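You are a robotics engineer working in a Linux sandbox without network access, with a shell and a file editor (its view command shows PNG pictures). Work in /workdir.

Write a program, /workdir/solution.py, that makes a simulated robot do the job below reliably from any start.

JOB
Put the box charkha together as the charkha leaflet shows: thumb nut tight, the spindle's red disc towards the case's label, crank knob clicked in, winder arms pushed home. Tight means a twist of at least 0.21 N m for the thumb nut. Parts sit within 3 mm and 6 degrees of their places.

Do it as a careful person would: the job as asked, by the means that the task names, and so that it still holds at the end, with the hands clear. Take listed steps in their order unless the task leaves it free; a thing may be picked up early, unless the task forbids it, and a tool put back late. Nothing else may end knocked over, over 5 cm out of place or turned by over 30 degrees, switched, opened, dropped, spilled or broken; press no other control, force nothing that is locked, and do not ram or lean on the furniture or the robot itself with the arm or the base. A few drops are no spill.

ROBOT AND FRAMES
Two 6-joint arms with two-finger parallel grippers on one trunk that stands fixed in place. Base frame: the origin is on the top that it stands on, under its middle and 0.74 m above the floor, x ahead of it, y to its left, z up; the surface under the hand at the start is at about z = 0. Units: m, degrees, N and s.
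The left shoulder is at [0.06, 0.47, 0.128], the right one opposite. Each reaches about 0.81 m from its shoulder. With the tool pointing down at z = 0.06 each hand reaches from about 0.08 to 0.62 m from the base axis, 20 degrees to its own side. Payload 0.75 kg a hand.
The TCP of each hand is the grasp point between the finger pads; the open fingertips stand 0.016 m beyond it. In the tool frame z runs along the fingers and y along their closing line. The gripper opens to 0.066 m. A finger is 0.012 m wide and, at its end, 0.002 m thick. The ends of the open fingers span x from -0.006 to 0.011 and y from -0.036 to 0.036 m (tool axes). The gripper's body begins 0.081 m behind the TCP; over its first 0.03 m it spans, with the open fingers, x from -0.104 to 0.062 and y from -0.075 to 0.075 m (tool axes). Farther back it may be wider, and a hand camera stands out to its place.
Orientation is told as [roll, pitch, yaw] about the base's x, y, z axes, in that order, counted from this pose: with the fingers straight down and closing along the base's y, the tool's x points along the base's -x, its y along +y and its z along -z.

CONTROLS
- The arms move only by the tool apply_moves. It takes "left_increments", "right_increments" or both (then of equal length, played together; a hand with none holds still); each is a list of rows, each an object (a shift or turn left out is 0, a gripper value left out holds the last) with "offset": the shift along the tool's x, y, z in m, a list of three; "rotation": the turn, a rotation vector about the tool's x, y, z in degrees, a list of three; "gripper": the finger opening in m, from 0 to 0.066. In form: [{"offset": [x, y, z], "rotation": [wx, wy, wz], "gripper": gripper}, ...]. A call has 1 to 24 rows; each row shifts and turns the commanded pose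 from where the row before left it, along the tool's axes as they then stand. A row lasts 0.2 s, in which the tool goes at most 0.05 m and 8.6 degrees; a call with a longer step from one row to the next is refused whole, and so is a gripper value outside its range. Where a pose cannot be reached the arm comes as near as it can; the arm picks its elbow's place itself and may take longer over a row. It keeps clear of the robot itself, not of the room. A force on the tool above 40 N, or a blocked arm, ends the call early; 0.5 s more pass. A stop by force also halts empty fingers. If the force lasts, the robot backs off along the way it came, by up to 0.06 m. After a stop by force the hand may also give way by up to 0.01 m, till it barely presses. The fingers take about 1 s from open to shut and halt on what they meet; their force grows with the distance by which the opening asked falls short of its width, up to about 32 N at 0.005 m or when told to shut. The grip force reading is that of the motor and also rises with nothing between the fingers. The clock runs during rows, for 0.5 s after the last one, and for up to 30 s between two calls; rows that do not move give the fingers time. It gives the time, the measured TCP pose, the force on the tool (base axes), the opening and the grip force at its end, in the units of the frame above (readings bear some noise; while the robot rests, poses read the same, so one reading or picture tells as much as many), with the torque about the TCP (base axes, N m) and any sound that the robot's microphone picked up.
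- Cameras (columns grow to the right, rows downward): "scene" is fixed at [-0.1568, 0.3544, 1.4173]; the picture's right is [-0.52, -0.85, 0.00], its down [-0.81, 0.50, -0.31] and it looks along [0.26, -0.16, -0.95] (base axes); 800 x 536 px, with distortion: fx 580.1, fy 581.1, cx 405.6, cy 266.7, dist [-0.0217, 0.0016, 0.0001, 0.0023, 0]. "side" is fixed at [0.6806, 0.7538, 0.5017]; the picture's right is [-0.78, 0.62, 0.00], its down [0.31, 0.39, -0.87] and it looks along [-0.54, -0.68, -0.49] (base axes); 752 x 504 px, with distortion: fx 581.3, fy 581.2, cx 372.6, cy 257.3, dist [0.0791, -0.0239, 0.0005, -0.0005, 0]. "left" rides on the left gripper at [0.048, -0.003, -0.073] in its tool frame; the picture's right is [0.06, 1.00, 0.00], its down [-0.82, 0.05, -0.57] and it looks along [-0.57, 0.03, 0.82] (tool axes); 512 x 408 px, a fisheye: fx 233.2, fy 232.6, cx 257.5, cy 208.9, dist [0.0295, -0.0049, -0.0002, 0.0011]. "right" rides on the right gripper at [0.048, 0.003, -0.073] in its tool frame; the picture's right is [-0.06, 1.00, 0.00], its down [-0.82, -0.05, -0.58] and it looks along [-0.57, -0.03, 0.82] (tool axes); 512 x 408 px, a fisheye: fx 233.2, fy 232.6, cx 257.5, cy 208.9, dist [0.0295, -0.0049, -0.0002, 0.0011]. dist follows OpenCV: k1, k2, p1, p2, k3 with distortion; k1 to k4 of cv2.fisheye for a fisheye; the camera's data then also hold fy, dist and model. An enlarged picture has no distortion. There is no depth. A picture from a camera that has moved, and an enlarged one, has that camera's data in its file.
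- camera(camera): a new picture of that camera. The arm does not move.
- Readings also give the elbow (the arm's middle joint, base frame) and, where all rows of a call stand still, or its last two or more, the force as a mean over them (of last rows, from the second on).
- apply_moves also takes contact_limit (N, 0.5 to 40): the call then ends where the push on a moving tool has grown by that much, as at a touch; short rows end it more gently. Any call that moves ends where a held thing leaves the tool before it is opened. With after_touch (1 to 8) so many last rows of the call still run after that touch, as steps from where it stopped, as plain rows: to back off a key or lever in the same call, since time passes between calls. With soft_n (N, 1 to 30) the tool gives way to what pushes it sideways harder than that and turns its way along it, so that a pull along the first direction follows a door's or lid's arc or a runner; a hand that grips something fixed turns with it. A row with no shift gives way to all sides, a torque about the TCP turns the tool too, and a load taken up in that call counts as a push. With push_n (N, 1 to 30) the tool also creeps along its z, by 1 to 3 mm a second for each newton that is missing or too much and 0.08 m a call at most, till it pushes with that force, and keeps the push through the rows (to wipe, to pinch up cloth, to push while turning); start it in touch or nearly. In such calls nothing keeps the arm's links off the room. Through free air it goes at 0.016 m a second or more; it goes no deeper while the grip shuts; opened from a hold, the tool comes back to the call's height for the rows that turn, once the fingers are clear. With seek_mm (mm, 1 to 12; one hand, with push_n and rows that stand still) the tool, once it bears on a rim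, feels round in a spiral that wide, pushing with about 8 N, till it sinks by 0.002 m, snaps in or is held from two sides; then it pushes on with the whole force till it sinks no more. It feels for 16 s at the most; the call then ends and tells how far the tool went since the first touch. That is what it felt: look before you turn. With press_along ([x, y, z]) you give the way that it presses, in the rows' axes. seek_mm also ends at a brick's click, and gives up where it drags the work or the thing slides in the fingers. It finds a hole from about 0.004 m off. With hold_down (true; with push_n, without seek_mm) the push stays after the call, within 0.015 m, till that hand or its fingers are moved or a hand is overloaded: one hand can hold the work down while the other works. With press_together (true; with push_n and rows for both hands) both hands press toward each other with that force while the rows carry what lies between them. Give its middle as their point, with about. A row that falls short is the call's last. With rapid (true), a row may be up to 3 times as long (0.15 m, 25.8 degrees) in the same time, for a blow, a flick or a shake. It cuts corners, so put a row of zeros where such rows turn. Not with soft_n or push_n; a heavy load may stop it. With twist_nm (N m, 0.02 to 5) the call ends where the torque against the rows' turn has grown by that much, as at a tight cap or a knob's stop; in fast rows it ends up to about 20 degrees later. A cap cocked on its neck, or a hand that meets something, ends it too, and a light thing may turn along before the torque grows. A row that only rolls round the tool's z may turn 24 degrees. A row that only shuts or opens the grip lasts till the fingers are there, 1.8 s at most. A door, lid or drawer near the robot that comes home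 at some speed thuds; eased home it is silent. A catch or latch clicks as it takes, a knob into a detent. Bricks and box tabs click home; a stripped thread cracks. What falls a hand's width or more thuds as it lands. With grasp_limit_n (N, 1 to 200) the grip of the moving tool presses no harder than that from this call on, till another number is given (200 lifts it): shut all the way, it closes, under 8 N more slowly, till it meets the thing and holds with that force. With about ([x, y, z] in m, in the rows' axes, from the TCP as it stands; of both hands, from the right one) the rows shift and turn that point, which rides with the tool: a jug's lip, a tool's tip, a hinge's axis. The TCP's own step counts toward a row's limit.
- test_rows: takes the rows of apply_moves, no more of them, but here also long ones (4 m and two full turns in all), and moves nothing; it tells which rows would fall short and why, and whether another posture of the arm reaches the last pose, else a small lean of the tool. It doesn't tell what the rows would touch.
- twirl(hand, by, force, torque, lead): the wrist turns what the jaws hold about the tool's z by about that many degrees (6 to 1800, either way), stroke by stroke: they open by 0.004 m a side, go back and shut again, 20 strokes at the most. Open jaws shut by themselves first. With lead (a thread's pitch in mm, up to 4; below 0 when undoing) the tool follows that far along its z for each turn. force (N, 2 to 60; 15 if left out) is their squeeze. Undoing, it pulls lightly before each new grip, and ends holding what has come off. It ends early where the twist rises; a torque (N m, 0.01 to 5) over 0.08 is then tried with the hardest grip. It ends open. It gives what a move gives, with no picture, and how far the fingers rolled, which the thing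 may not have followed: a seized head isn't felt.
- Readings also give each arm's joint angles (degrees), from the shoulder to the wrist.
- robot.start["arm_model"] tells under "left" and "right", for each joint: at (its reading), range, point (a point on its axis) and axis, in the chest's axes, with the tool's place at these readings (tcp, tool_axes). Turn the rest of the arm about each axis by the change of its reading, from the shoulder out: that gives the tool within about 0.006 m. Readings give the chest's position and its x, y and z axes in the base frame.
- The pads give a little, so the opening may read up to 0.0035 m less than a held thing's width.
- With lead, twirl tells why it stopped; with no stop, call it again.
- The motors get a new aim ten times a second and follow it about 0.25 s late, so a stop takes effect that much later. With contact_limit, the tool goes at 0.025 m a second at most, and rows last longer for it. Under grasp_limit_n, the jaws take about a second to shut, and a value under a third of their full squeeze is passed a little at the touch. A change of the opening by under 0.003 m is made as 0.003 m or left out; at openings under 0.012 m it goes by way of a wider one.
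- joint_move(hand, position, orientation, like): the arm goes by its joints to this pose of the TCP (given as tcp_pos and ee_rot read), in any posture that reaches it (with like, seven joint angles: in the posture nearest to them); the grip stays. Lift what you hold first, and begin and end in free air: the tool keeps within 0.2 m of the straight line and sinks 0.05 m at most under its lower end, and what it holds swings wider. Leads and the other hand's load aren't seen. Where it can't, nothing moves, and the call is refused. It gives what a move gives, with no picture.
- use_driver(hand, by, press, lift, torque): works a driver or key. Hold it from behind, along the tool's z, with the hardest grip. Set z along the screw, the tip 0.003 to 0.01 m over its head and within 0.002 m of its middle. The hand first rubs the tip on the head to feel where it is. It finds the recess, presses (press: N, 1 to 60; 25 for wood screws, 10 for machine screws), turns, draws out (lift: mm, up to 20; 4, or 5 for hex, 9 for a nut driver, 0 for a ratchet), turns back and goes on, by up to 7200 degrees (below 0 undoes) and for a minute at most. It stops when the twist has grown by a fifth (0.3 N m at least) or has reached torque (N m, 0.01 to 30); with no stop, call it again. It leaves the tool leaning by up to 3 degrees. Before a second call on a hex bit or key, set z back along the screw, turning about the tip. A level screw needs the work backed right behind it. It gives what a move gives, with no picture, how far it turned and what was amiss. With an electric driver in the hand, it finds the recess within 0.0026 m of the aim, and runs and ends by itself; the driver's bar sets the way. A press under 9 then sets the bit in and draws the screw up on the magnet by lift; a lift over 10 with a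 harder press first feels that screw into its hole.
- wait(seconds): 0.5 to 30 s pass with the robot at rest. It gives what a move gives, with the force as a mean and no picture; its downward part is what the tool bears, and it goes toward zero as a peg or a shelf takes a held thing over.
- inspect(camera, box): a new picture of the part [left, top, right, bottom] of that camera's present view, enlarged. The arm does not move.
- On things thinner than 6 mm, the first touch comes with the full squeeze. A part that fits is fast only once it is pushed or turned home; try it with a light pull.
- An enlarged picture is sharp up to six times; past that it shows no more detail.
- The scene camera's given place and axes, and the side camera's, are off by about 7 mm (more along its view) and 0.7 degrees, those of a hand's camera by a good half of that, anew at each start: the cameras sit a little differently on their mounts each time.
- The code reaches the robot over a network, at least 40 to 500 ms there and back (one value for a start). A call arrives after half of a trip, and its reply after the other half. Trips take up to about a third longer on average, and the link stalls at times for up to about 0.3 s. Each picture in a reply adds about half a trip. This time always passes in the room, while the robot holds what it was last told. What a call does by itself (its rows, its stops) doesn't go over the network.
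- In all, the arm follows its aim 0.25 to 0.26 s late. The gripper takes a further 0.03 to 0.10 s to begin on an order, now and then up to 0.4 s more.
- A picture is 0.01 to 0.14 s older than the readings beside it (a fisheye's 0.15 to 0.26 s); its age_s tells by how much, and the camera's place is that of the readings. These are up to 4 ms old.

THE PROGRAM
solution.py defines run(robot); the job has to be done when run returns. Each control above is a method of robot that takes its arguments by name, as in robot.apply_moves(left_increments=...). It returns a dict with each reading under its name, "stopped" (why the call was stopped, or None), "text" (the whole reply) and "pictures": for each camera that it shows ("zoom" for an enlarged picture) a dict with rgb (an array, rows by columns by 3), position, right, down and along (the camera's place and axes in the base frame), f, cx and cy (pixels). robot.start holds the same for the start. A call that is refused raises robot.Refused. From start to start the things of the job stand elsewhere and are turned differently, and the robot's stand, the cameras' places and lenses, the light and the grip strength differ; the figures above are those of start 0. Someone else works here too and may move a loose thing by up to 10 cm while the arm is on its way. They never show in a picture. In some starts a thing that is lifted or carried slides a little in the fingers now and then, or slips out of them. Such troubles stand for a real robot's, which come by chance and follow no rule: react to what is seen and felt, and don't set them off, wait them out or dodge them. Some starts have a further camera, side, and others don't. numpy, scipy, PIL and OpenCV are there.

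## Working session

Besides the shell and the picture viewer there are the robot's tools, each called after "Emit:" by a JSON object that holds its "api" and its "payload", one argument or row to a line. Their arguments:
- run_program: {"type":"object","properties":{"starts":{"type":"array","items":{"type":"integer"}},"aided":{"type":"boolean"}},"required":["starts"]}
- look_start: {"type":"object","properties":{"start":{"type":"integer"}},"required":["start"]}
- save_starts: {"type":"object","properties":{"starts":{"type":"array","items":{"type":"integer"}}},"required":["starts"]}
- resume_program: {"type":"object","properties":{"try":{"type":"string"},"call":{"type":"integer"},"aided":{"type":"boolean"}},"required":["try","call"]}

Start 0 reads:
time_s: 0.0
left_tcp_pos: [0.3075, 0.2843, 0.2827]
left_ee_rot: [0.7, 0.8, -0.1]
left_contact_force: [0.2, 0.0, -0.4]
left_ft_torque: [-0.02, 0.0, -0.01]
left_grip_width: 0.066
left_gripper_force: 0.0
left_joint angles: [36.9, -8.0, 0.0, 88.6, 0.0, 100.5, 36.7]
left_elbow: [0.074, 0.4601, 0.433]
right_tcp_pos: [0.2869, -0.0155, 0.2122]
right_ee_rot: [-1.0, 0.6, 0.5]
right_contact_force: [-0.2, 0.9, 0.2]
right_ft_torque: [-0.03, 0.01, 0.01]
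right_grip_width: 0.066
right_gripper_force: 0.1
right_joint angles: [63.5, 35.0, 0.0, 41.0, 0.1, 105.2, 62.9]
right_elbow: [0.1589, -0.272, 0.339]
chest position: [-0.0001, 0.0001, 0.1279]
chest axes: [[1.0, 0.0, 0.0], [0.0, 1.0, 0.0], [0.0, 0.0, 1.0]]
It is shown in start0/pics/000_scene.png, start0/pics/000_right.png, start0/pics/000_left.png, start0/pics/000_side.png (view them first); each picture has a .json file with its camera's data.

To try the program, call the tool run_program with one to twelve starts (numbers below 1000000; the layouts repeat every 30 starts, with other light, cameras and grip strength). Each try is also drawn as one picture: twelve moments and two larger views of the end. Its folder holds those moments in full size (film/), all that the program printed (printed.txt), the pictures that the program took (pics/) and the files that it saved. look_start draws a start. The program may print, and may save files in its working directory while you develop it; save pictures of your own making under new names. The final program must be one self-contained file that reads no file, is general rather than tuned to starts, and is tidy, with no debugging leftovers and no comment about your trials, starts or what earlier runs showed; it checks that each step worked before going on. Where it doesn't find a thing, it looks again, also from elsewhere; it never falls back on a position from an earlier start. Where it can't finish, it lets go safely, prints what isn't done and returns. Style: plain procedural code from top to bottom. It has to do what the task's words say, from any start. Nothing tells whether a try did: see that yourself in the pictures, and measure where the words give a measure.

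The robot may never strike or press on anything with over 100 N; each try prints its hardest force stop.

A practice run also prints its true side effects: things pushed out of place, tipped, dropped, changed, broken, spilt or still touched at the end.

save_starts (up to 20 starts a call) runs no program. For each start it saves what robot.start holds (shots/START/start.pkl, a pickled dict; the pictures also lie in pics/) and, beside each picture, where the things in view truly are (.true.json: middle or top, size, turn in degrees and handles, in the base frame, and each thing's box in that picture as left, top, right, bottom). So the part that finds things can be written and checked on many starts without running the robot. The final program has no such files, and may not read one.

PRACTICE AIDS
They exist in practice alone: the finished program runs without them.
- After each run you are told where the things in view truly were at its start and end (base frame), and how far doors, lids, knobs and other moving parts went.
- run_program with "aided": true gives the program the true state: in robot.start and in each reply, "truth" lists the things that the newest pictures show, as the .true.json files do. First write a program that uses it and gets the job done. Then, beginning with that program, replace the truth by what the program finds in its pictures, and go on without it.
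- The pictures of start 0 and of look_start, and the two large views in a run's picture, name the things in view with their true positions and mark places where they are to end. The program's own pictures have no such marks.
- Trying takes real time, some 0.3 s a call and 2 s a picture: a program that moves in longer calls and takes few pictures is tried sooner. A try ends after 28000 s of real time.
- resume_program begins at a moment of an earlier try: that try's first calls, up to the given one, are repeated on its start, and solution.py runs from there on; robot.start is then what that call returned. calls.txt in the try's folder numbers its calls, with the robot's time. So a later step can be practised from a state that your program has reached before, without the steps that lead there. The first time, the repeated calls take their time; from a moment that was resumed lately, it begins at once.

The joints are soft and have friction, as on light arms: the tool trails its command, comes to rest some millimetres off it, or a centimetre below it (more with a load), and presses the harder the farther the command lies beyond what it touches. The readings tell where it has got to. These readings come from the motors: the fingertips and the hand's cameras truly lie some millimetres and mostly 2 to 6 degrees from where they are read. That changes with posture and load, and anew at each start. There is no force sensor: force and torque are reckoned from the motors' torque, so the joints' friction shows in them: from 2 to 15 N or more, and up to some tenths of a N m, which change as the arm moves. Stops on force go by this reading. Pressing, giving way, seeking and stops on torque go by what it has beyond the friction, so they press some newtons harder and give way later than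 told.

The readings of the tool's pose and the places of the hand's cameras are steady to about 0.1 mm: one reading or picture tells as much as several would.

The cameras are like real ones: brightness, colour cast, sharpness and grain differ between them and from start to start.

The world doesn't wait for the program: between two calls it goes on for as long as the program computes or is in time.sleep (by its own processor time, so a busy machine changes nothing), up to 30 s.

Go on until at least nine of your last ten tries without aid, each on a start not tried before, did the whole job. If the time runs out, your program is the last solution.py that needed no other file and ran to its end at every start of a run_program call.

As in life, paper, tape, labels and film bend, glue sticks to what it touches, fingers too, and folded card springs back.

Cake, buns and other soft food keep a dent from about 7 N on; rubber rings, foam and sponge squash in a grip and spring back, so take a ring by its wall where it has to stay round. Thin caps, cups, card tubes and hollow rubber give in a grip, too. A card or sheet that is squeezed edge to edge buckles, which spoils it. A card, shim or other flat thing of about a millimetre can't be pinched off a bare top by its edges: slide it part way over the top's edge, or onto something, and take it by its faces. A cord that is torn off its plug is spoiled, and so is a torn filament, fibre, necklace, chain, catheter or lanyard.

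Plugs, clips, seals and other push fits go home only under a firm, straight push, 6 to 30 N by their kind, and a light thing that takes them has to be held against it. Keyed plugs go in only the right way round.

```bash
cd /workdir; ls -laR . | head -60; cat start0/pics/*.json; nproc; free -g; python3 -c "import cv2, scipy, numpy; print(cv2.__version__, scipy.__version__, numpy.__version__)"; pip list 2>/dev/null
```

```text
.:
total 16
drwxr-xr-x  4 agent agent 4096 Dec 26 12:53 .
drwxr-xr-x 22 root  root  4096 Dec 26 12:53 ..
drwxr-xr-x  2 agent agent 4096 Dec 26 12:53 pics
drwxr-xr-x  3 agent agent 4096 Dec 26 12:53 start0

./pics:
total 8
drwxr-xr-x 2 agent agent 4096 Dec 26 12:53 .
drwxr-xr-x 4 agent agent 4096 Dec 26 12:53 ..

./start0:
total 12
drwxr-xr-x 3 agent agent 4096 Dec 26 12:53 .
drwxr-xr-x 4 agent agent 4096 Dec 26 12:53 ..
drwxr-xr-x 2 agent agent 4096 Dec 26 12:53 pics

./start0/pics:
total 1912
drwxr-xr-x 2 agent agent   4096 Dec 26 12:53 .
drwxr-xr-x 3 agent agent   4096 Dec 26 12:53 ..
-rw-r--r-- 1 agent agent    273 Jan  1  1970 000_left.json
-rw-r--r-- 1 agent agent 321931 Jan  1  1970 000_left.png
-rw-r--r-- 1 agent agent    277 Jan  1  1970 000_right.json
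-rw-r--r-- 1 agent agent 289629 Jan  1  1970 000_right.png
-rw-r--r-- 1 agent agent    277 Jan  1  1970 000_scene.json
-rw-r--r-- 1 agent agent 709952 Jan  1  1970 000_scene.png
-rw-r--r-- 1 agent agent    277 Jan  1  1970 000_side.json
-rw-r--r-- 1 agent agent 606011 Jan  1  1970 000_side.png
{"position": [0.2612, 0.2806, 0.3562], "right": [-0.057, 0.9983, 0.0119], "down": [0.8242, 0.0403, 0.5648], "along": [0.5634, 0.042, -0.8251], "f": 233.2, "cx": 257.5, "cy": 208.9, "fy": 232.6, "dist": [0.0295, -0.0049, -0.0002, 0.0011], "model": "fisheye", "age_s": 0.164}{"position": [0.2393, -0.0127, 0.2862], "right": [0.0507, 0.9986, -0.0191], "down": [0.8218, -0.0309, 0.569], "along": [0.5676, -0.0446, -0.8221], "f": 233.2, "cx": 257.5, "cy": 208.9, "fy": 232.6, "dist": [0.0295, -0.0049, -0.0002, 0.0011], "model": "fisheye", "age_s": 0.183}{"position": [-0.1568, 0.3544, 1.4173], "right": [-0.5229, -0.8524, 0.0], "down": [-0.8101, 0.497, -0.3108], "along": [0.2649, -0.1625, -0.9505], "f": 580.1, "cx": 405.6, "cy": 266.7, "fy": 581.1, "dist": [-0.0217, 0.0016, 0.0001, 0.0023, 0], "model": "radial", "age_s": 0.059}{"position": [0.6806, 0.7538, 0.5017], "right": [-0.7849, 0.6196, 0.0], "down": [0.3065, 0.3883, -0.8691], "along": [-0.5384, -0.6822, -0.4947], "f": 581.3, "cx": 372.6, "cy": 257.3, "fy": 581.2, "dist": [0.0791, -0.0239, 0.0005, -0.0005, 0], "model": "radial", "age_s": 0.067}2
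               total        used        free      shared  buff/cache   available
Mem:               3           0           3           0           0           3
Swap:              0           0           0
4.12.0 1.16.1 2.3.5
```

View /workdir/start0/pics/000_scene.png

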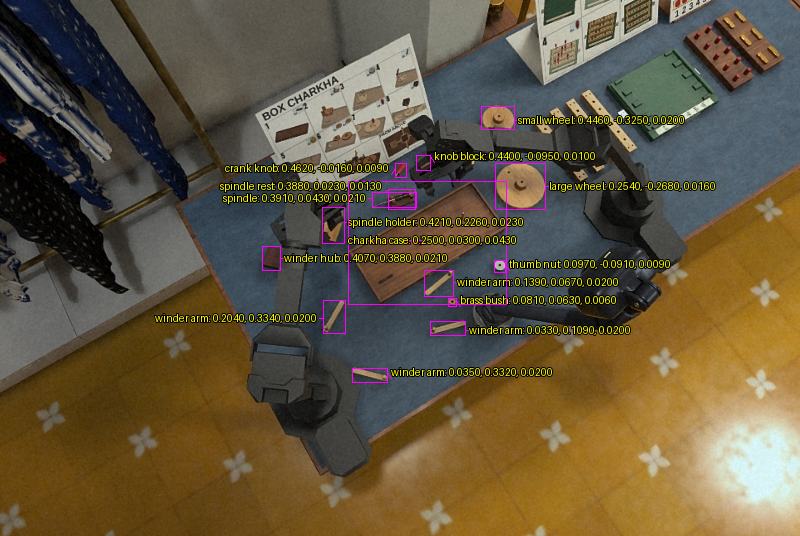

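View /workdir/start0/pics/000_right.png

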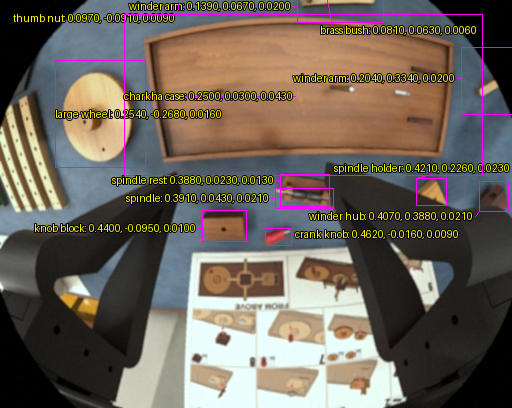

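View /workdir/start0/pics/000_left.png

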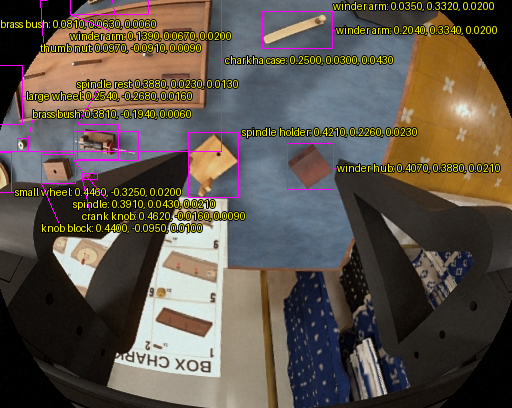

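View /workdir/start0/pics/000_side.png

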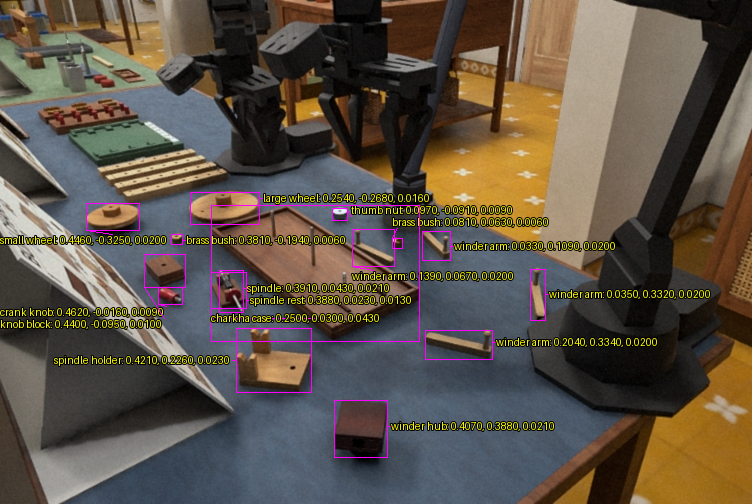

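Emit:
{"api": "save_starts", "payload": {
  "starts": [0,1,2,3,4,5,6,7,8,9,10,11,12,13,14,15,16,17,18,19]
}}

```text
shots/0: start.pkl, pics/000_scene.true.json, pics/000_right.true.json, pics/000_left.true.json, pics/000_side.true.json
shots/1: start.pkl, pics/000_scene.true.json, pics/000_right.true.json, pics/000_left.true.json, pics/000_side.true.json
shots/2: start.pkl, pics/000_scene.true.json, pics/000_right.true.json, pics/000_left.true.json, pics/000_side.true.json
shots/3: start.pkl, pics/000_scene.true.json, pics/000_right.true.json, pics/000_left.true.json, pics/000_side.true.json
shots/4: start.pkl, pics/000_scene.true.json, pics/000_right.true.json, pics/000_left.true.json, pics/000_side.true.json
shots/5: start.pkl, pics/000_scene.true.json, pics/000_right.true.json, pics/000_left.true.json, pics/000_side.true.json
shots/6: start.pkl, pics/000_scene.true.json, pics/000_right.true.json, pics/000_left.true.json, pics/000_side.true.json
shots/7: start.pkl, pics/000_scene.true.json, pics/000_right.true.json, pics/000_left.true.json, pics/000_side.true.json
shots/8: start.pkl, pics/000_scene.true.json, pics/000_right.true.json, pics/000_left.true.json, pics/000_side.true.json
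shots/9: start.pkl, pics/000_scene.true.json, pics/000_right.true.json, pics/000_left.true.json, pics/000_side.true.json
shots/10: start.pkl, pics/000_scene.true.json, pics/000_right.true.json, pics/000_left.true.json, pics/000_side.true.json
shots/11: start.pkl, pics/000_scene.true.json, pics/000_right.true.json, pics/000_left.true.json, pics/000_side.true.json
shots/12: start.pkl, pics/000_scene.true.json, pics/000_right.true.json, pics/000_left.true.json, pics/000_side.true.json
shots/13: start.pkl, pics/000_scene.true.json, pics/000_right.true.json, pics/000_left.true.json, pics/000_side.true.json
shots/14: start.pkl, pics/000_scene.true.json, pics/000_right.true.json, pics/000_left.true.json, pics/000_side.true.json
shots/15: start.pkl, pics/000_scene.true.json, pics/000_right.true.json, pics/000_left.true.json, pics/000_side.true.json
shots/16: start.pkl, pics/000_scene.true.json, pics/000_right.true.json, pics/000_left.true.json, pics/000_side.true.json
shots/17: start.pkl, pics/000_scene.true.json, pics/000_right.true.json, pics/000_left.true.json, pics/000_side.true.json
shots/18: start.pkl, pics/000_scene.true.json, pics/000_right.true.json, pics/000_left.true.json, pics/000_side.true.json
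shots/19: start.pkl, pics/000_scene.true.json, pics/000_right.true.json, pics/000_left.true.json, pics/000_side.true.json
```

```bash
cd /workdir; ls -R shots | head -40; cat shots/0/pics/*scene.true.json; python3 -c "
import pickle
d=pickle.load(open('shots/0/start.pkl','rb'))
for k,v in d.items():
    if k!='pictures': print(k, v)
for k,v in d['pictures'].items(): print(k, {a:(b if a!='rgb' else b.shape) for a,b in v.items()})
"
```

```text
shots:
0
1
10
11
12
13
14
15
16
17
18
19
2
3
4
5
6
7
8
9

shots/0:
pics
start.pkl

shots/0/pics:
000_left.json
000_left.png
000_left.true.json
000_right.json
000_right.png
000_right.true.json
000_scene.json
000_scene.png
000_scene.true.json
000_side.json
000_side.png
000_side.true.json

{"time_s": 0.0, "things": [{"name": "brass bush", "centre": [0.081, 0.063, 0.006], "size": [0.018, 0.018, 0.012], "yaw": -117.0, "tilt": 0, "foot_top_z": [0.0, 0.012], "box": [448, 298, 456, 306]}, {"name": "brass bush", "centre": [0.381, -0.194, 0.006], "size": [0.018, 0.018, 0.012], "yaw": 129.0, "tilt": 0, "foot_top_z": [0.0, 0.012]}, {"name": "large wheel", "centre": [0.254, -0.268, 0.016], "size": [0.128, 0.128, 0.032], "yaw": 6.0, "tilt": 0, "foot_top_z": [0.0, 0.032], "box": [495, 163, 545, 209]}, {"name": "small wheel", "centre": [0.446, -0.325, 0.02], "size": [0.088, 0.088, 0.04], "yaw": 142.0, "tilt": 0, "foot_top_z": [0.0, 0.04], "box": [481, 106, 514, 129]}, {"name": "spindle holder", "centre": [0.421, 0.226, 0.023], "size": [0.076, 0.058, 0.046], "yaw": 133.0, "tilt": 0, "foot_top_z": [0.0, 0.046], "box": [322, 207, 344, 243]}, {"name": "spindle", "centre": [0.391, 0.043, 0.021], "size": [0.022, 0.124, 0.022], "yaw": 169.0, "tilt": 15, "foot_top_z": [0.008, 0.035], "box": [372, 192, 416, 207]}, {"name": "winder hub", "centre": [0.407,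 0.388, 0.021], "size": [0.05, 0.05, 0.042], "yaw": 135.0, "tilt": 0, "foot_top_z": [0.0, 0.042], "box": [262, 246, 280, 270]}, {"name": "winder arm", "centre": [0.139, 0.067, 0.02], "size": [0.088, 0.012, 0.039], "yaw": -82.0, "tilt": 0, "foot_top_z": [0.0, 0.039], "box": [424, 270, 453, 296]}, {"name": "winder arm", "centre": [0.204, 0.334, 0.02], "size": [0.088, 0.012, 0.039], "yaw": 121.0, "tilt": 0, "foot_top_z": [0.0, 0.039], "box": [323, 300, 345, 333]}, {"name": "winder arm", "centre": [0.035, 0.332, 0.02], "size": [0.088, 0.012, 0.039], "yaw": -136.0, "tilt": 0, "foot_top_z": [0.0, 0.039], "box": [352, 368, 387, 382]}, {"name": "winder arm", "centre": [0.033, 0.109, 0.02], "size": [0.088, 0.012, 0.039], "yaw": 73.0, "tilt": 0, "foot_top_z": [0.0, 0.039], "box": [430, 321, 465, 335]}, {"name": "crank knob", "centre": [0.462, -0.016, 0.009], "size": [0.018, 0.018, 0.041], "yaw": 44.0, "tilt": 86, "foot_top_z": [-0.003, 0.02], "box": [395, 163, 406, 177]}, {"name": "thumb nut", "centre": [0.097, -0.091, 0.009], "size": [0.028, 0.028, 0.017], "yaw": -148.0, "tilt": 0, "foot_top_z": [0.0, 0.017], "box": [494, 260, 505, 272]}, {"name": "charkha case", "centre": [0.25, 0.03, 0.043], "size": [0.38, 0.16, 0.086], "yaw": -90.0, "tilt": 0, "foot_top_z": [0.0, 0.086], "box": [348, 181, 506, 304]}, {"name": "spindle rest", "centre": [0.388, 0.023, 0.013], "size": [0.064, 0.036, 0.025], "yaw": -101.0, "tilt": 0, "foot_top_z": [0.0, 0.025], "box": [388, 189, 415, 209]}, {"name": "knob block", "centre": [0.44, -0.095, 0.01], "size": [0.06, 0.04, 0.02], "yaw": -90.0, "tilt": 0, "foot_top_z": [0.0, 0.02], "box": [416, 155, 430, 170]}]}stopped None
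text time_s: 0.0
left_tcp_pos: [0.3075, 0.2843, 0.2827]
left_ee_rot: [0.7, 0.8, -0.1]
left_contact_force: [0.2, 0.0, -0.4]
left_ft_torque: [-0.02, 0.0, -0.01]
left_grip_width: 0.066
left_gripper_force: 0.0
left_joint angles: [36.9, -8.0, 0.0, 88.6, 0.0, 100.5, 36.7]
left_elbow: [0.074, 0.4601, 0.433]
right_tcp_pos: [0.2869, -0.0155, 0.2122]
right_ee_rot: [-1.0, 0.6, 0.5]
right_contact_force: [-0.2, 0.9, 0.2]
right_ft_torque: [-0.03, 0.01, 0.01]
right_grip_width: 0.066
right_gripper_force: 0.1
right_joint angles: [63.5, 35.0, 0.0, 41.0, 0.1, 105.2, 62.9]
right_elbow: [0.1589, -0.272, 0.339]
chest position: [-0.0001, 0.0001, 0.1279]
chest axes: [[1.0, 0.0, 0.0], [0.0, 1.0, 0.0], [0.0, 0.0, 1.0]]
time_s 0.0
left_tcp_pos [0.3075, 0.2843, 0.2827]
left_ee_rot [0.7, 0.8, -0.1]
left_contact_force [0.2, 0.0, -0.4]
left_ft_torque [-0.02, 0.0, -0.01]
left_grip_width 0.066
left_gripper_force 0.0
left_joint angles [36.9, -8.0, 0.0, 88.6, 0.0, 100.5, 36.7]
left_elbow [0.074, 0.4601, 0.433]
right_tcp_pos [0.2869, -0.0155, 0.2122]
right_ee_rot [-1.0, 0.6, 0.5]
right_contact_force [-0.2, 0.9, 0.2]
right_ft_torque [-0.03, 0.01, 0.01]
right_grip_width 0.066
right_gripper_force 0.1
right_joint angles [63.5, 35.0, 0.0, 41.0, 0.1, 105.2, 62.9]
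right_elbow [0.1589, -0.272, 0.339]
chest position [-0.0001, 0.0001, 0.1279]
chest axes [[1.0, 0.0, 0.0], [0.0, 1.0, 0.0], [0.0, 0.0, 1.0]]
arm_model {'left': {'at': [36.89, -8.0, 0.0, 88.6, 0.0, 100.51, 36.71], 'range': [[-175.0, 175.0], [-104.0, 70.0], [0.0, 0.0], [2.0, 178.0], [-175.0, 175.0], [-105.0, 126.0], [-175.0, 175.0]], 'point': [[0.06, 0.47, -0.048], [0.06, 0.47, 0.0], [0.06, 0.47, 0.0], [0.0738, 0.4597, 0.3054], [0.2316, 0.3412, 0.3381], [0.3105, 0.282, 0.3544], [0.3088, 0.2832, 0.2497]], 'axis': [[0.0, 0.0, -1.0], [0.6003, 0.7998, 0.0], [0.0, 0.0, 0.0], [0.6003, 0.7998, 0.0], [-0.789, 0.5922, -0.1634], [0.6003, 0.7998, 0.0], [0.0154, -0.0115, 0.9998]], 'slides': [False, False, False, False, False, False, False], 'tcp': [0.3075, 0.2843, 0.1547], 'tool_axes': [[-0.9999, 0.0023, 0.0147], [0.0025, 0.9999, 0.0115], [-0.0146, 0.0115, -0.9998]]}, 'right': {'at': [63.45, 35.04, 0.0, 41.0, 0.07, 105.17, 62.88], 'range': [[-175.0, 175.0], [-104.0, 70.0], [0.0, 0.0], [2.0, 178.0], [-175.0, 175.0], [-105.0, 126.0], [-175.0, 175.0]], 'point': [[0.06, -0.47, -0.048], [0.06, -0.47, 0.0], [0.06, -0.47, 0.0], [0.1588, -0.2723, 0.2115], [0.2455, -0.0987, 0.2597], [0.2889, -0.0119, 0.2839], [0.2878, -0.0138, 0.1791]], 'axis': [[0.0, 0.0, 1.0], [-0.8946, 0.4469, 0.0], [0.0, 0.0, 0.0], [-0.8946, 0.4469, 0.0], [0.4337, 0.8681, 0.2413], [-0.8947, 0.4466, 0.0012], [-0.0105, -0.0183, -0.9998]], 'slides': [False, False, False, False, False, False, False], 'tcp': [0.2869, -0.0155, 0.0842], 'tool_axes': [[-0.9999, -0.0094, 0.0099], [-0.0096, 0.9998, -0.0182], [-0.0097, -0.0183, -0.9998]]}}
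scene {'position': array([-0.1568,  0.3544,  1.4173]), 'right': array([-0.5229, -0.8524,  0.    ]), 'down': array([-0.8101,  0.497 , -0.3108]), 'along': array([ 0.2649, -0.1625, -0.9505]), 'f': 580.1, 'cx': 405.6, 'cy': 266.7, 'fy': 581.1, 'dist': array([-0.0217,  0.0016,  0.0001,  0.0023,  0.    ]), 'model': 'radial', 'age_s': 0.059, 'rgb': (536, 800, 3)}
right {'position': array([ 0.2393, -0.0127,  0.2862]), 'right': array([ 0.0507,  0.9986, -0.0191]), 'down': array([ 0.8218, -0.0309,  0.569 ]), 'along': array([ 0.5676, -0.0446, -0.8221]), 'f': 233.2, 'cx': 257.5, 'cy': 208.9, 'fy': 232.6, 'dist': array([ 0.0295, -0.0049, -0.0002,  0.0011]), 'model': 'fisheye', 'age_s': 0.183, 'rgb': (408, 512, 3)}
left {'position': array([0.2612, 0.2806, 0.3562]), 'right': array([-0.057 ,  0.9983,  0.0119]), 'down': array([0.8242, 0.0403, 0.5648]), 'along': array([ 0.5634,  0.042 , -0.8251]), 'f': 233.2, 'cx': 257.5, 'cy': 208.9, 'fy': 232.6, 'dist': array([ 0.0295, -0.0049, -0.0002,  0.0011]), 'model': 'fisheye', 'age_s': 0.164, 'rgb': (408, 512, 3)}
side {'position': array([0.6806, 0.7538, 0.5017]), 'right': array([-0.7849,  0.6196,  0.    ]), 'down': array([ 0.3065,  0.3883, -0.8691]), 'along': array([-0.5384, -0.6822, -0.4947]), 'f': 581.3, 'cx': 372.6, 'cy': 257.3, 'fy': 581.2, 'dist': array([ 0.0791, -0.0239,  0.0005, -0.0005,  0.    ]), 'model': 'radial', 'age_s': 0.067, 'rgb': (504, 752, 3)}
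```

Emit:
{"api": "save_starts", "payload": {
  "starts": [20,21,22,23,24,25,26,27,28,29,30,31,32,33,34,35,36,37,38,39]
}}

```text
shots/20: start.pkl, pics/000_scene.true.json, pics/000_right.true.json, pics/000_left.true.json, pics/000_side.true.json
shots/21: start.pkl, pics/000_scene.true.json, pics/000_right.true.json, pics/000_left.true.json, pics/000_side.true.json
shots/22: start.pkl, pics/000_scene.true.json, pics/000_right.true.json, pics/000_left.true.json, pics/000_side.true.json
shots/23: start.pkl, pics/000_scene.true.json, pics/000_right.true.json, pics/000_left.true.json, pics/000_side.true.json
shots/24: start.pkl, pics/000_scene.true.json, pics/000_right.true.json, pics/000_left.true.json, pics/000_side.true.json
shots/25: start.pkl, pics/000_scene.true.json, pics/000_right.true.json, pics/000_left.true.json, pics/000_side.true.json
shots/26: start.pkl, pics/000_scene.true.json, pics/000_right.true.json, pics/000_left.true.json, pics/000_side.true.json
shots/27: start.pkl, pics/000_scene.true.json, pics/000_right.true.json, pics/000_left.true.json, pics/000_side.true.json
shots/28: start.pkl, pics/000_scene.true.json, pics/000_right.true.json, pics/000_left.true.json, pics/000_side.true.json
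shots/29: start.pkl, pics/000_scene.true.json, pics/000_right.true.json, pics/000_left.true.json, pics/000_side.true.json
shots/30: start.pkl, pics/000_scene.true.json, pics/000_right.true.json, pics/000_left.true.json, pics/000_side.true.json
shots/31: start.pkl, pics/000_scene.true.json, pics/000_right.true.json, pics/000_left.true.json, pics/000_side.true.json
shots/32: start.pkl, pics/000_scene.true.json, pics/000_right.true.json, pics/000_left.true.json, pics/000_side.true.json
shots/33: start.pkl, pics/000_scene.true.json, pics/000_right.true.json, pics/000_left.true.json, pics/000_side.true.json
shots/34: start.pkl, pics/000_scene.true.json, pics/000_right.true.json, pics/000_left.true.json, pics/000_side.true.json
shots/35: start.pkl, pics/000_scene.true.json, pics/000_right.true.json, pics/000_left.true.json, pics/000_side.true.json
shots/36: start.pkl, pics/000_scene.true.json, pics/000_right.true.json, pics/000_left.true.json, pics/000_side.true.json
shots/37: start.pkl, pics/000_scene.true.json, pics/000_right.true.json, pics/000_left.true.json, pics/000_side.true.json
shots/38: start.pkl, pics/000_scene.true.json, pics/000_right.true.json, pics/000_left.true.json, pics/000_side.true.json
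shots/39: start.pkl, pics/000_scene.true.json, pics/000_right.true.json, pics/000_left.true.json, pics/000_side.true.json
```

```bash
cd /workdir; cat > solution.py <<'EOF'
import numpy as np
from PIL import Image
def run(robot):
    def z(cam, box, name):
        r = robot.inspect(camera=cam, box=box)
        p = r['pictures']['zoom']
        print(name, {k:(v if k!='rgb' else v.shape) for k,v in p.items()})
        print(r['text'])
        Image.fromarray(p['rgb']).save(name+'.png')
    z('scene',[245,25,445,195],'leaf')
    z('scene',[250,70,350,150],'leaf1')
    z('scene',[330,30,430,110],'leaf2')
    z('scene',[280,120,380,200],'leaf3')
    z('scene',[345,85,445,165],'leaf4')
    z('right',[180,245,460,408],'leafr')
    z('right',[185,250,320,340],'leafr2')
    z('right',[290,250,425,340],'leafr3')
    z('scene',[340,170,520,310],'case')
    z('side',[190,180,440,350],'case_side')
    z('side',[130,240,320,400],'parts_side')
EOF
```

```text
(no output)
```

Emit:
{"api": "run_program", "payload": {
  "starts": [0]
}}

```text
start 0: the program ran to its end; ended at 4 s after 11 calls; force stops 0; side effects: none; picture: runs/003_start0/film.png
truly, at the start (base frame, m): brass bush middle [0.081, 0.063, 0.006], turned -117.0 degrees; brass bush middle [0.381, -0.194, 0.006], turned 129.0 degrees; large wheel middle [0.254, -0.268, 0.016], turned 6.0 degrees; small wheel middle [0.446, -0.325, 0.02], turned 142.0 degrees; spindle holder middle [0.421, 0.226, 0.023], turned 133.0 degrees; spindle middle [0.391, 0.043, 0.021], turned 169.0 degrees; winder hub middle [0.407, 0.388, 0.021], turned 135.0 degrees; winder arm middle [0.139, 0.067, 0.02], turned -82.0 degrees; winder arm middle [0.204, 0.334, 0.02], turned 121.0 degrees; winder arm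 middle [0.035, 0.332, 0.02], turned -136.0 degrees; winder arm middle [0.033, 0.109, 0.02], turned 73.0 degrees; crank knob middle [0.462, -0.016, 0.009], turned 44.0 degrees; thumb nut middle [0.097, -0.091, 0.009], turned -148.0 degrees; charkha case middle [0.25, 0.03, 0.043], turned -90.0 degrees; spindle rest middle [0.388, 0.023, 0.013], turned -101.0 degrees; knob block middle [0.44, -0.095, 0.01], turned -90.0 degrees
truly, at the end (base frame, m): brass bush middle [0.081, 0.063, 0.006], turned -117.0 degrees; brass bush middle [0.381, -0.194, 0.006], turned 129.0 degrees; large wheel middle [0.254, -0.268, 0.016], turned 6.0 degrees; small wheel middle [0.446, -0.325, 0.02], turned 142.0 degrees; spindle holder middle [0.421, 0.226, 0.023], turned 133.0 degrees; spindle middle [0.391, 0.043, 0.021], turned 169.0 degrees; winder hub middle [0.407, 0.388, 0.021], turned 135.0 degrees; winder arm middle [0.139, 0.067, 0.02], turned -82.0 degrees; winder arm middle [0.204, 0.334, 0.02], turned 121.0 degrees; winder arm middle [0.035, 0.332, 0.02], turned -136.0 degrees; winder arm middle [0.033, 0.109, 0.02], turned 73.0 degrees; crank knob middle [0.462, -0.016, 0.009], turned 44.0 degrees; thumb nut middle [0.097, -0.091, 0.009], turned -148.0 degrees; charkha case middle [0.25, 0.03, 0.043], turned -90.0 degrees; spindle rest middle [0.388, 0.023, 0.013], turned -101.0 degrees; knob block middle [0.44, -0.095, 0.01], turned -90.0 degrees
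its own
leaf3 {'position': array([-0.1568,  0.3544,  1.4173]), 'right': array([-0.5229, -0.8524,  0.    ]), 'down': array([-0.8101,  0.497 , -0.3108]), 'along': array([ 0.2649, -0.1625, -0.9505]), 'f': 3880.1, 'cx': 907.7, 'cy': 983.1, 'age_s': 0.086, 'rgb': (538, 800, 3)}
6.69 times; it has an f, cx and cy of its own
leaf4 {'position': array([-0.1568,  0.3544,  1.4173]), 'right': array([-0.5229, -0.8524,  0.    ]), 'down': array([-0.8101,  0.497 , -0.3108]), 'along': array([ 0.2649, -0.1625, -0.9505]), 'f': 3880.1, 'cx': 472.1, 'cy': 1216.8, 'age_s': 0.04, 'rgb': (538, 800, 3)}
6.69 times; it has an f, cx and cy of its own
leafr {'position': array([ 0.2394, -0.0128,  0.2864]), 'right': array([ 0.051 ,  0.9985, -0.0201]), 'down': array([ 0.8213, -0.0305,  0.5697]), 'along': array([ 0.5683, -0.0456, -0.8216]), 'f': 196.9, 'cx': 89.5, 'cy': 89.5, 'age_s': 0.197, 'rgb': (512, 512, 3)}
0.84 times; it has an f, cx and cy of its own
leafr2 {'position': array([ 0.2394, -0.0128,  0.2864]), 'right': array([ 0.051 ,  0.9985, -0.0201]), 'down': array([ 0.8213, -0.0305,  0.5697]), 'along': array([ 0.5683, -0.0455, -0.8216]), 'f': 773.7, 'cx': 275.9, 'cy': -63.9, 'age_s': 0.18, 'rgb': (512, 512, 3)}
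3.32 times; it has an f, cx and cy of its own
leafr3 {'position': array([ 0.2394, -0.0128,  0.2864]), 'right': array([ 0.051 ,  0.9985, -0.02  ]), 'down': array([ 0.8212, -0.0306,  0.5698]), 'along': array([ 0.5683, -0.0455, -0.8216]), 'f': 610.4, 'cx': -86.4, 'cy': -33.5, 'age_s': 0.177, 'rgb': (512, 512, 3)}
2.62 times; it has an f, cx and cy of its own
case {'position': array([-0.1568,  0.3544,  1.4173]), 'right': array([-0.5229, -0.8524,  0.    ]), 'down': array([-0.8101,  0.497 , -0.3108]), 'along': array([ 0.2649, -0.1625, -0.9505]), 'f': 2227.8, 'cx': 306.5, 'cy': 371.3, 'age_s': 0.05, 'rgb': (538, 800, 3)}
3.84 times; it has an f, cx and cy of its own
case_side {'position': array([0.6806, 0.7538, 0.5017]), 'right': array([-0.7849,  0.6196,  0.    ]), 'down': array([ 0.3065,  0.3883, -0.8691]), 'along': array([-0.5384, -0.6822, -0.4947]), 'f': 1725.5, 'cx': 544.8, 'cy': 229.0, 'age_s': 0.041, 'rgb': (503, 752, 3)}
2.97 times; it has an f, cx and cy of its own
parts_side {'position': array([0.6806, 0.7538, 0.5017]), 'right': array([-0.7849,  0.6196,  0.    ]), 'down': array([ 0.3065,  0.3883, -0.8691]), 'along': array([-0.5384, -0.6822, -0.4947]), 'f': 1838.2, 'cx': 837.1, 'cy': 54.7, 'age_s': 0.051, 'rgb': (503, 752, 3)}
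3.16 times; it has an f, cx and cy of its own
```

```bash
cd /workdir; ls -R runs/003_start0 | head -80; cat runs/003_start0/calls.txt; cat runs/003_start0/printed.txt | head -8
```

```text
runs/003_start0:
calls.txt
case.png
case_side.png
film
film.png
leaf.png
leaf1.png
leaf2.png
leaf3.png
leaf4.png
leafr.png
leafr2.png
leafr3.png
parts_side.png
pics
printed.txt
solution.py

runs/003_start0/film:
00_0s.png
01_0s.png
02_0s.png
03_0s.png
04_0s.png
05_0s.png
06_4s.png
07_4s.png
08_4s.png
09_4s.png
10_4s.png
11_4s.png

runs/003_start0/pics:
000_left.json
000_left.png
000_right.json
000_right.png
000_scene.json
000_scene.png
000_side.json
000_side.png
001_zoom.json
001_zoom.png
002_zoom.json
002_zoom.png
003_zoom.json
003_zoom.png
004_zoom.json
004_zoom.png
005_zoom.json
005_zoom.png
006_zoom.json
006_zoom.png
007_zoom.json
007_zoom.png
008_zoom.json
008_zoom.png
009_zoom.json
009_zoom.png
010_zoom.json
010_zoom.png
011_zoom.json
011_zoom.png
1 0.1 s inspect
2 0.5 s inspect
3 0.9 s inspect
4 1.4 s inspect
5 1.8 s inspect
6 2.2 s inspect
7 2.5 s inspect
8 2.9 s inspect
9 3.2 s inspect
10 3.6 s inspect
11 4.0 s inspect
leaf {'position': array([-0.1568,  0.3544,  1.4173]), 'right': array([-0.5229, -0.8524,  0.    ]), 'down': array([-0.8101,  0.497 , -0.3108]), 'along': array([ 0.2649, -0.1625, -0.9505]), 'f': 1820.2, 'cx': 592.5, 'cy': 762.2, 'age_s': 0.093, 'rgb': (538, 800, 3)}
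3.14 times; it has an f, cx and cy of its own
leaf1 {'position': array([-0.1568,  0.3544,  1.4173]), 'right': array([-0.5229, -0.8524,  0.    ]), 'down': array([-0.8101,  0.497 , -0.3108]), 'along': array([ 0.2649, -0.1625, -0.9505]), 'f': 3864.0, 'cx': 1107.4, 'cy': 1315.0, 'age_s': 0.083, 'rgb': (538, 800, 3)}
6.66 times; it has an f, cx and cy of its own
leaf2 {'position': array([-0.1568,  0.3544,  1.4173]), 'right': array([-0.5229, -0.8524,  0.    ]), 'down': array([-0.8101,  0.497 , -0.3108]), 'along': array([ 0.2649, -0.1625, -0.9505]), 'f': 3860.0, 'cx': 572.5, 'cy': 1580.0, 'age_s': 0.046, 'rgb': (538, 800, 3)}
6.65 times; it has an f, cx and cy of its own
leaf3 {'position': array([-0.1568,  0.3544,  1.4173]), 'right': array([-0.5229, -0.8524,  0.    ]), 'down': array([-0.8101,  0.497 , -0.3108]), 'along': array([ 0.2649, -0.1625, -0.9505]), 'f': 3880.1, 'cx': 907.7, 'cy': 983.1, 'age_s': 0.086, 'rgb': (538, 800, 3)}
6.69 times; it has an f, cx and cy of its own
```

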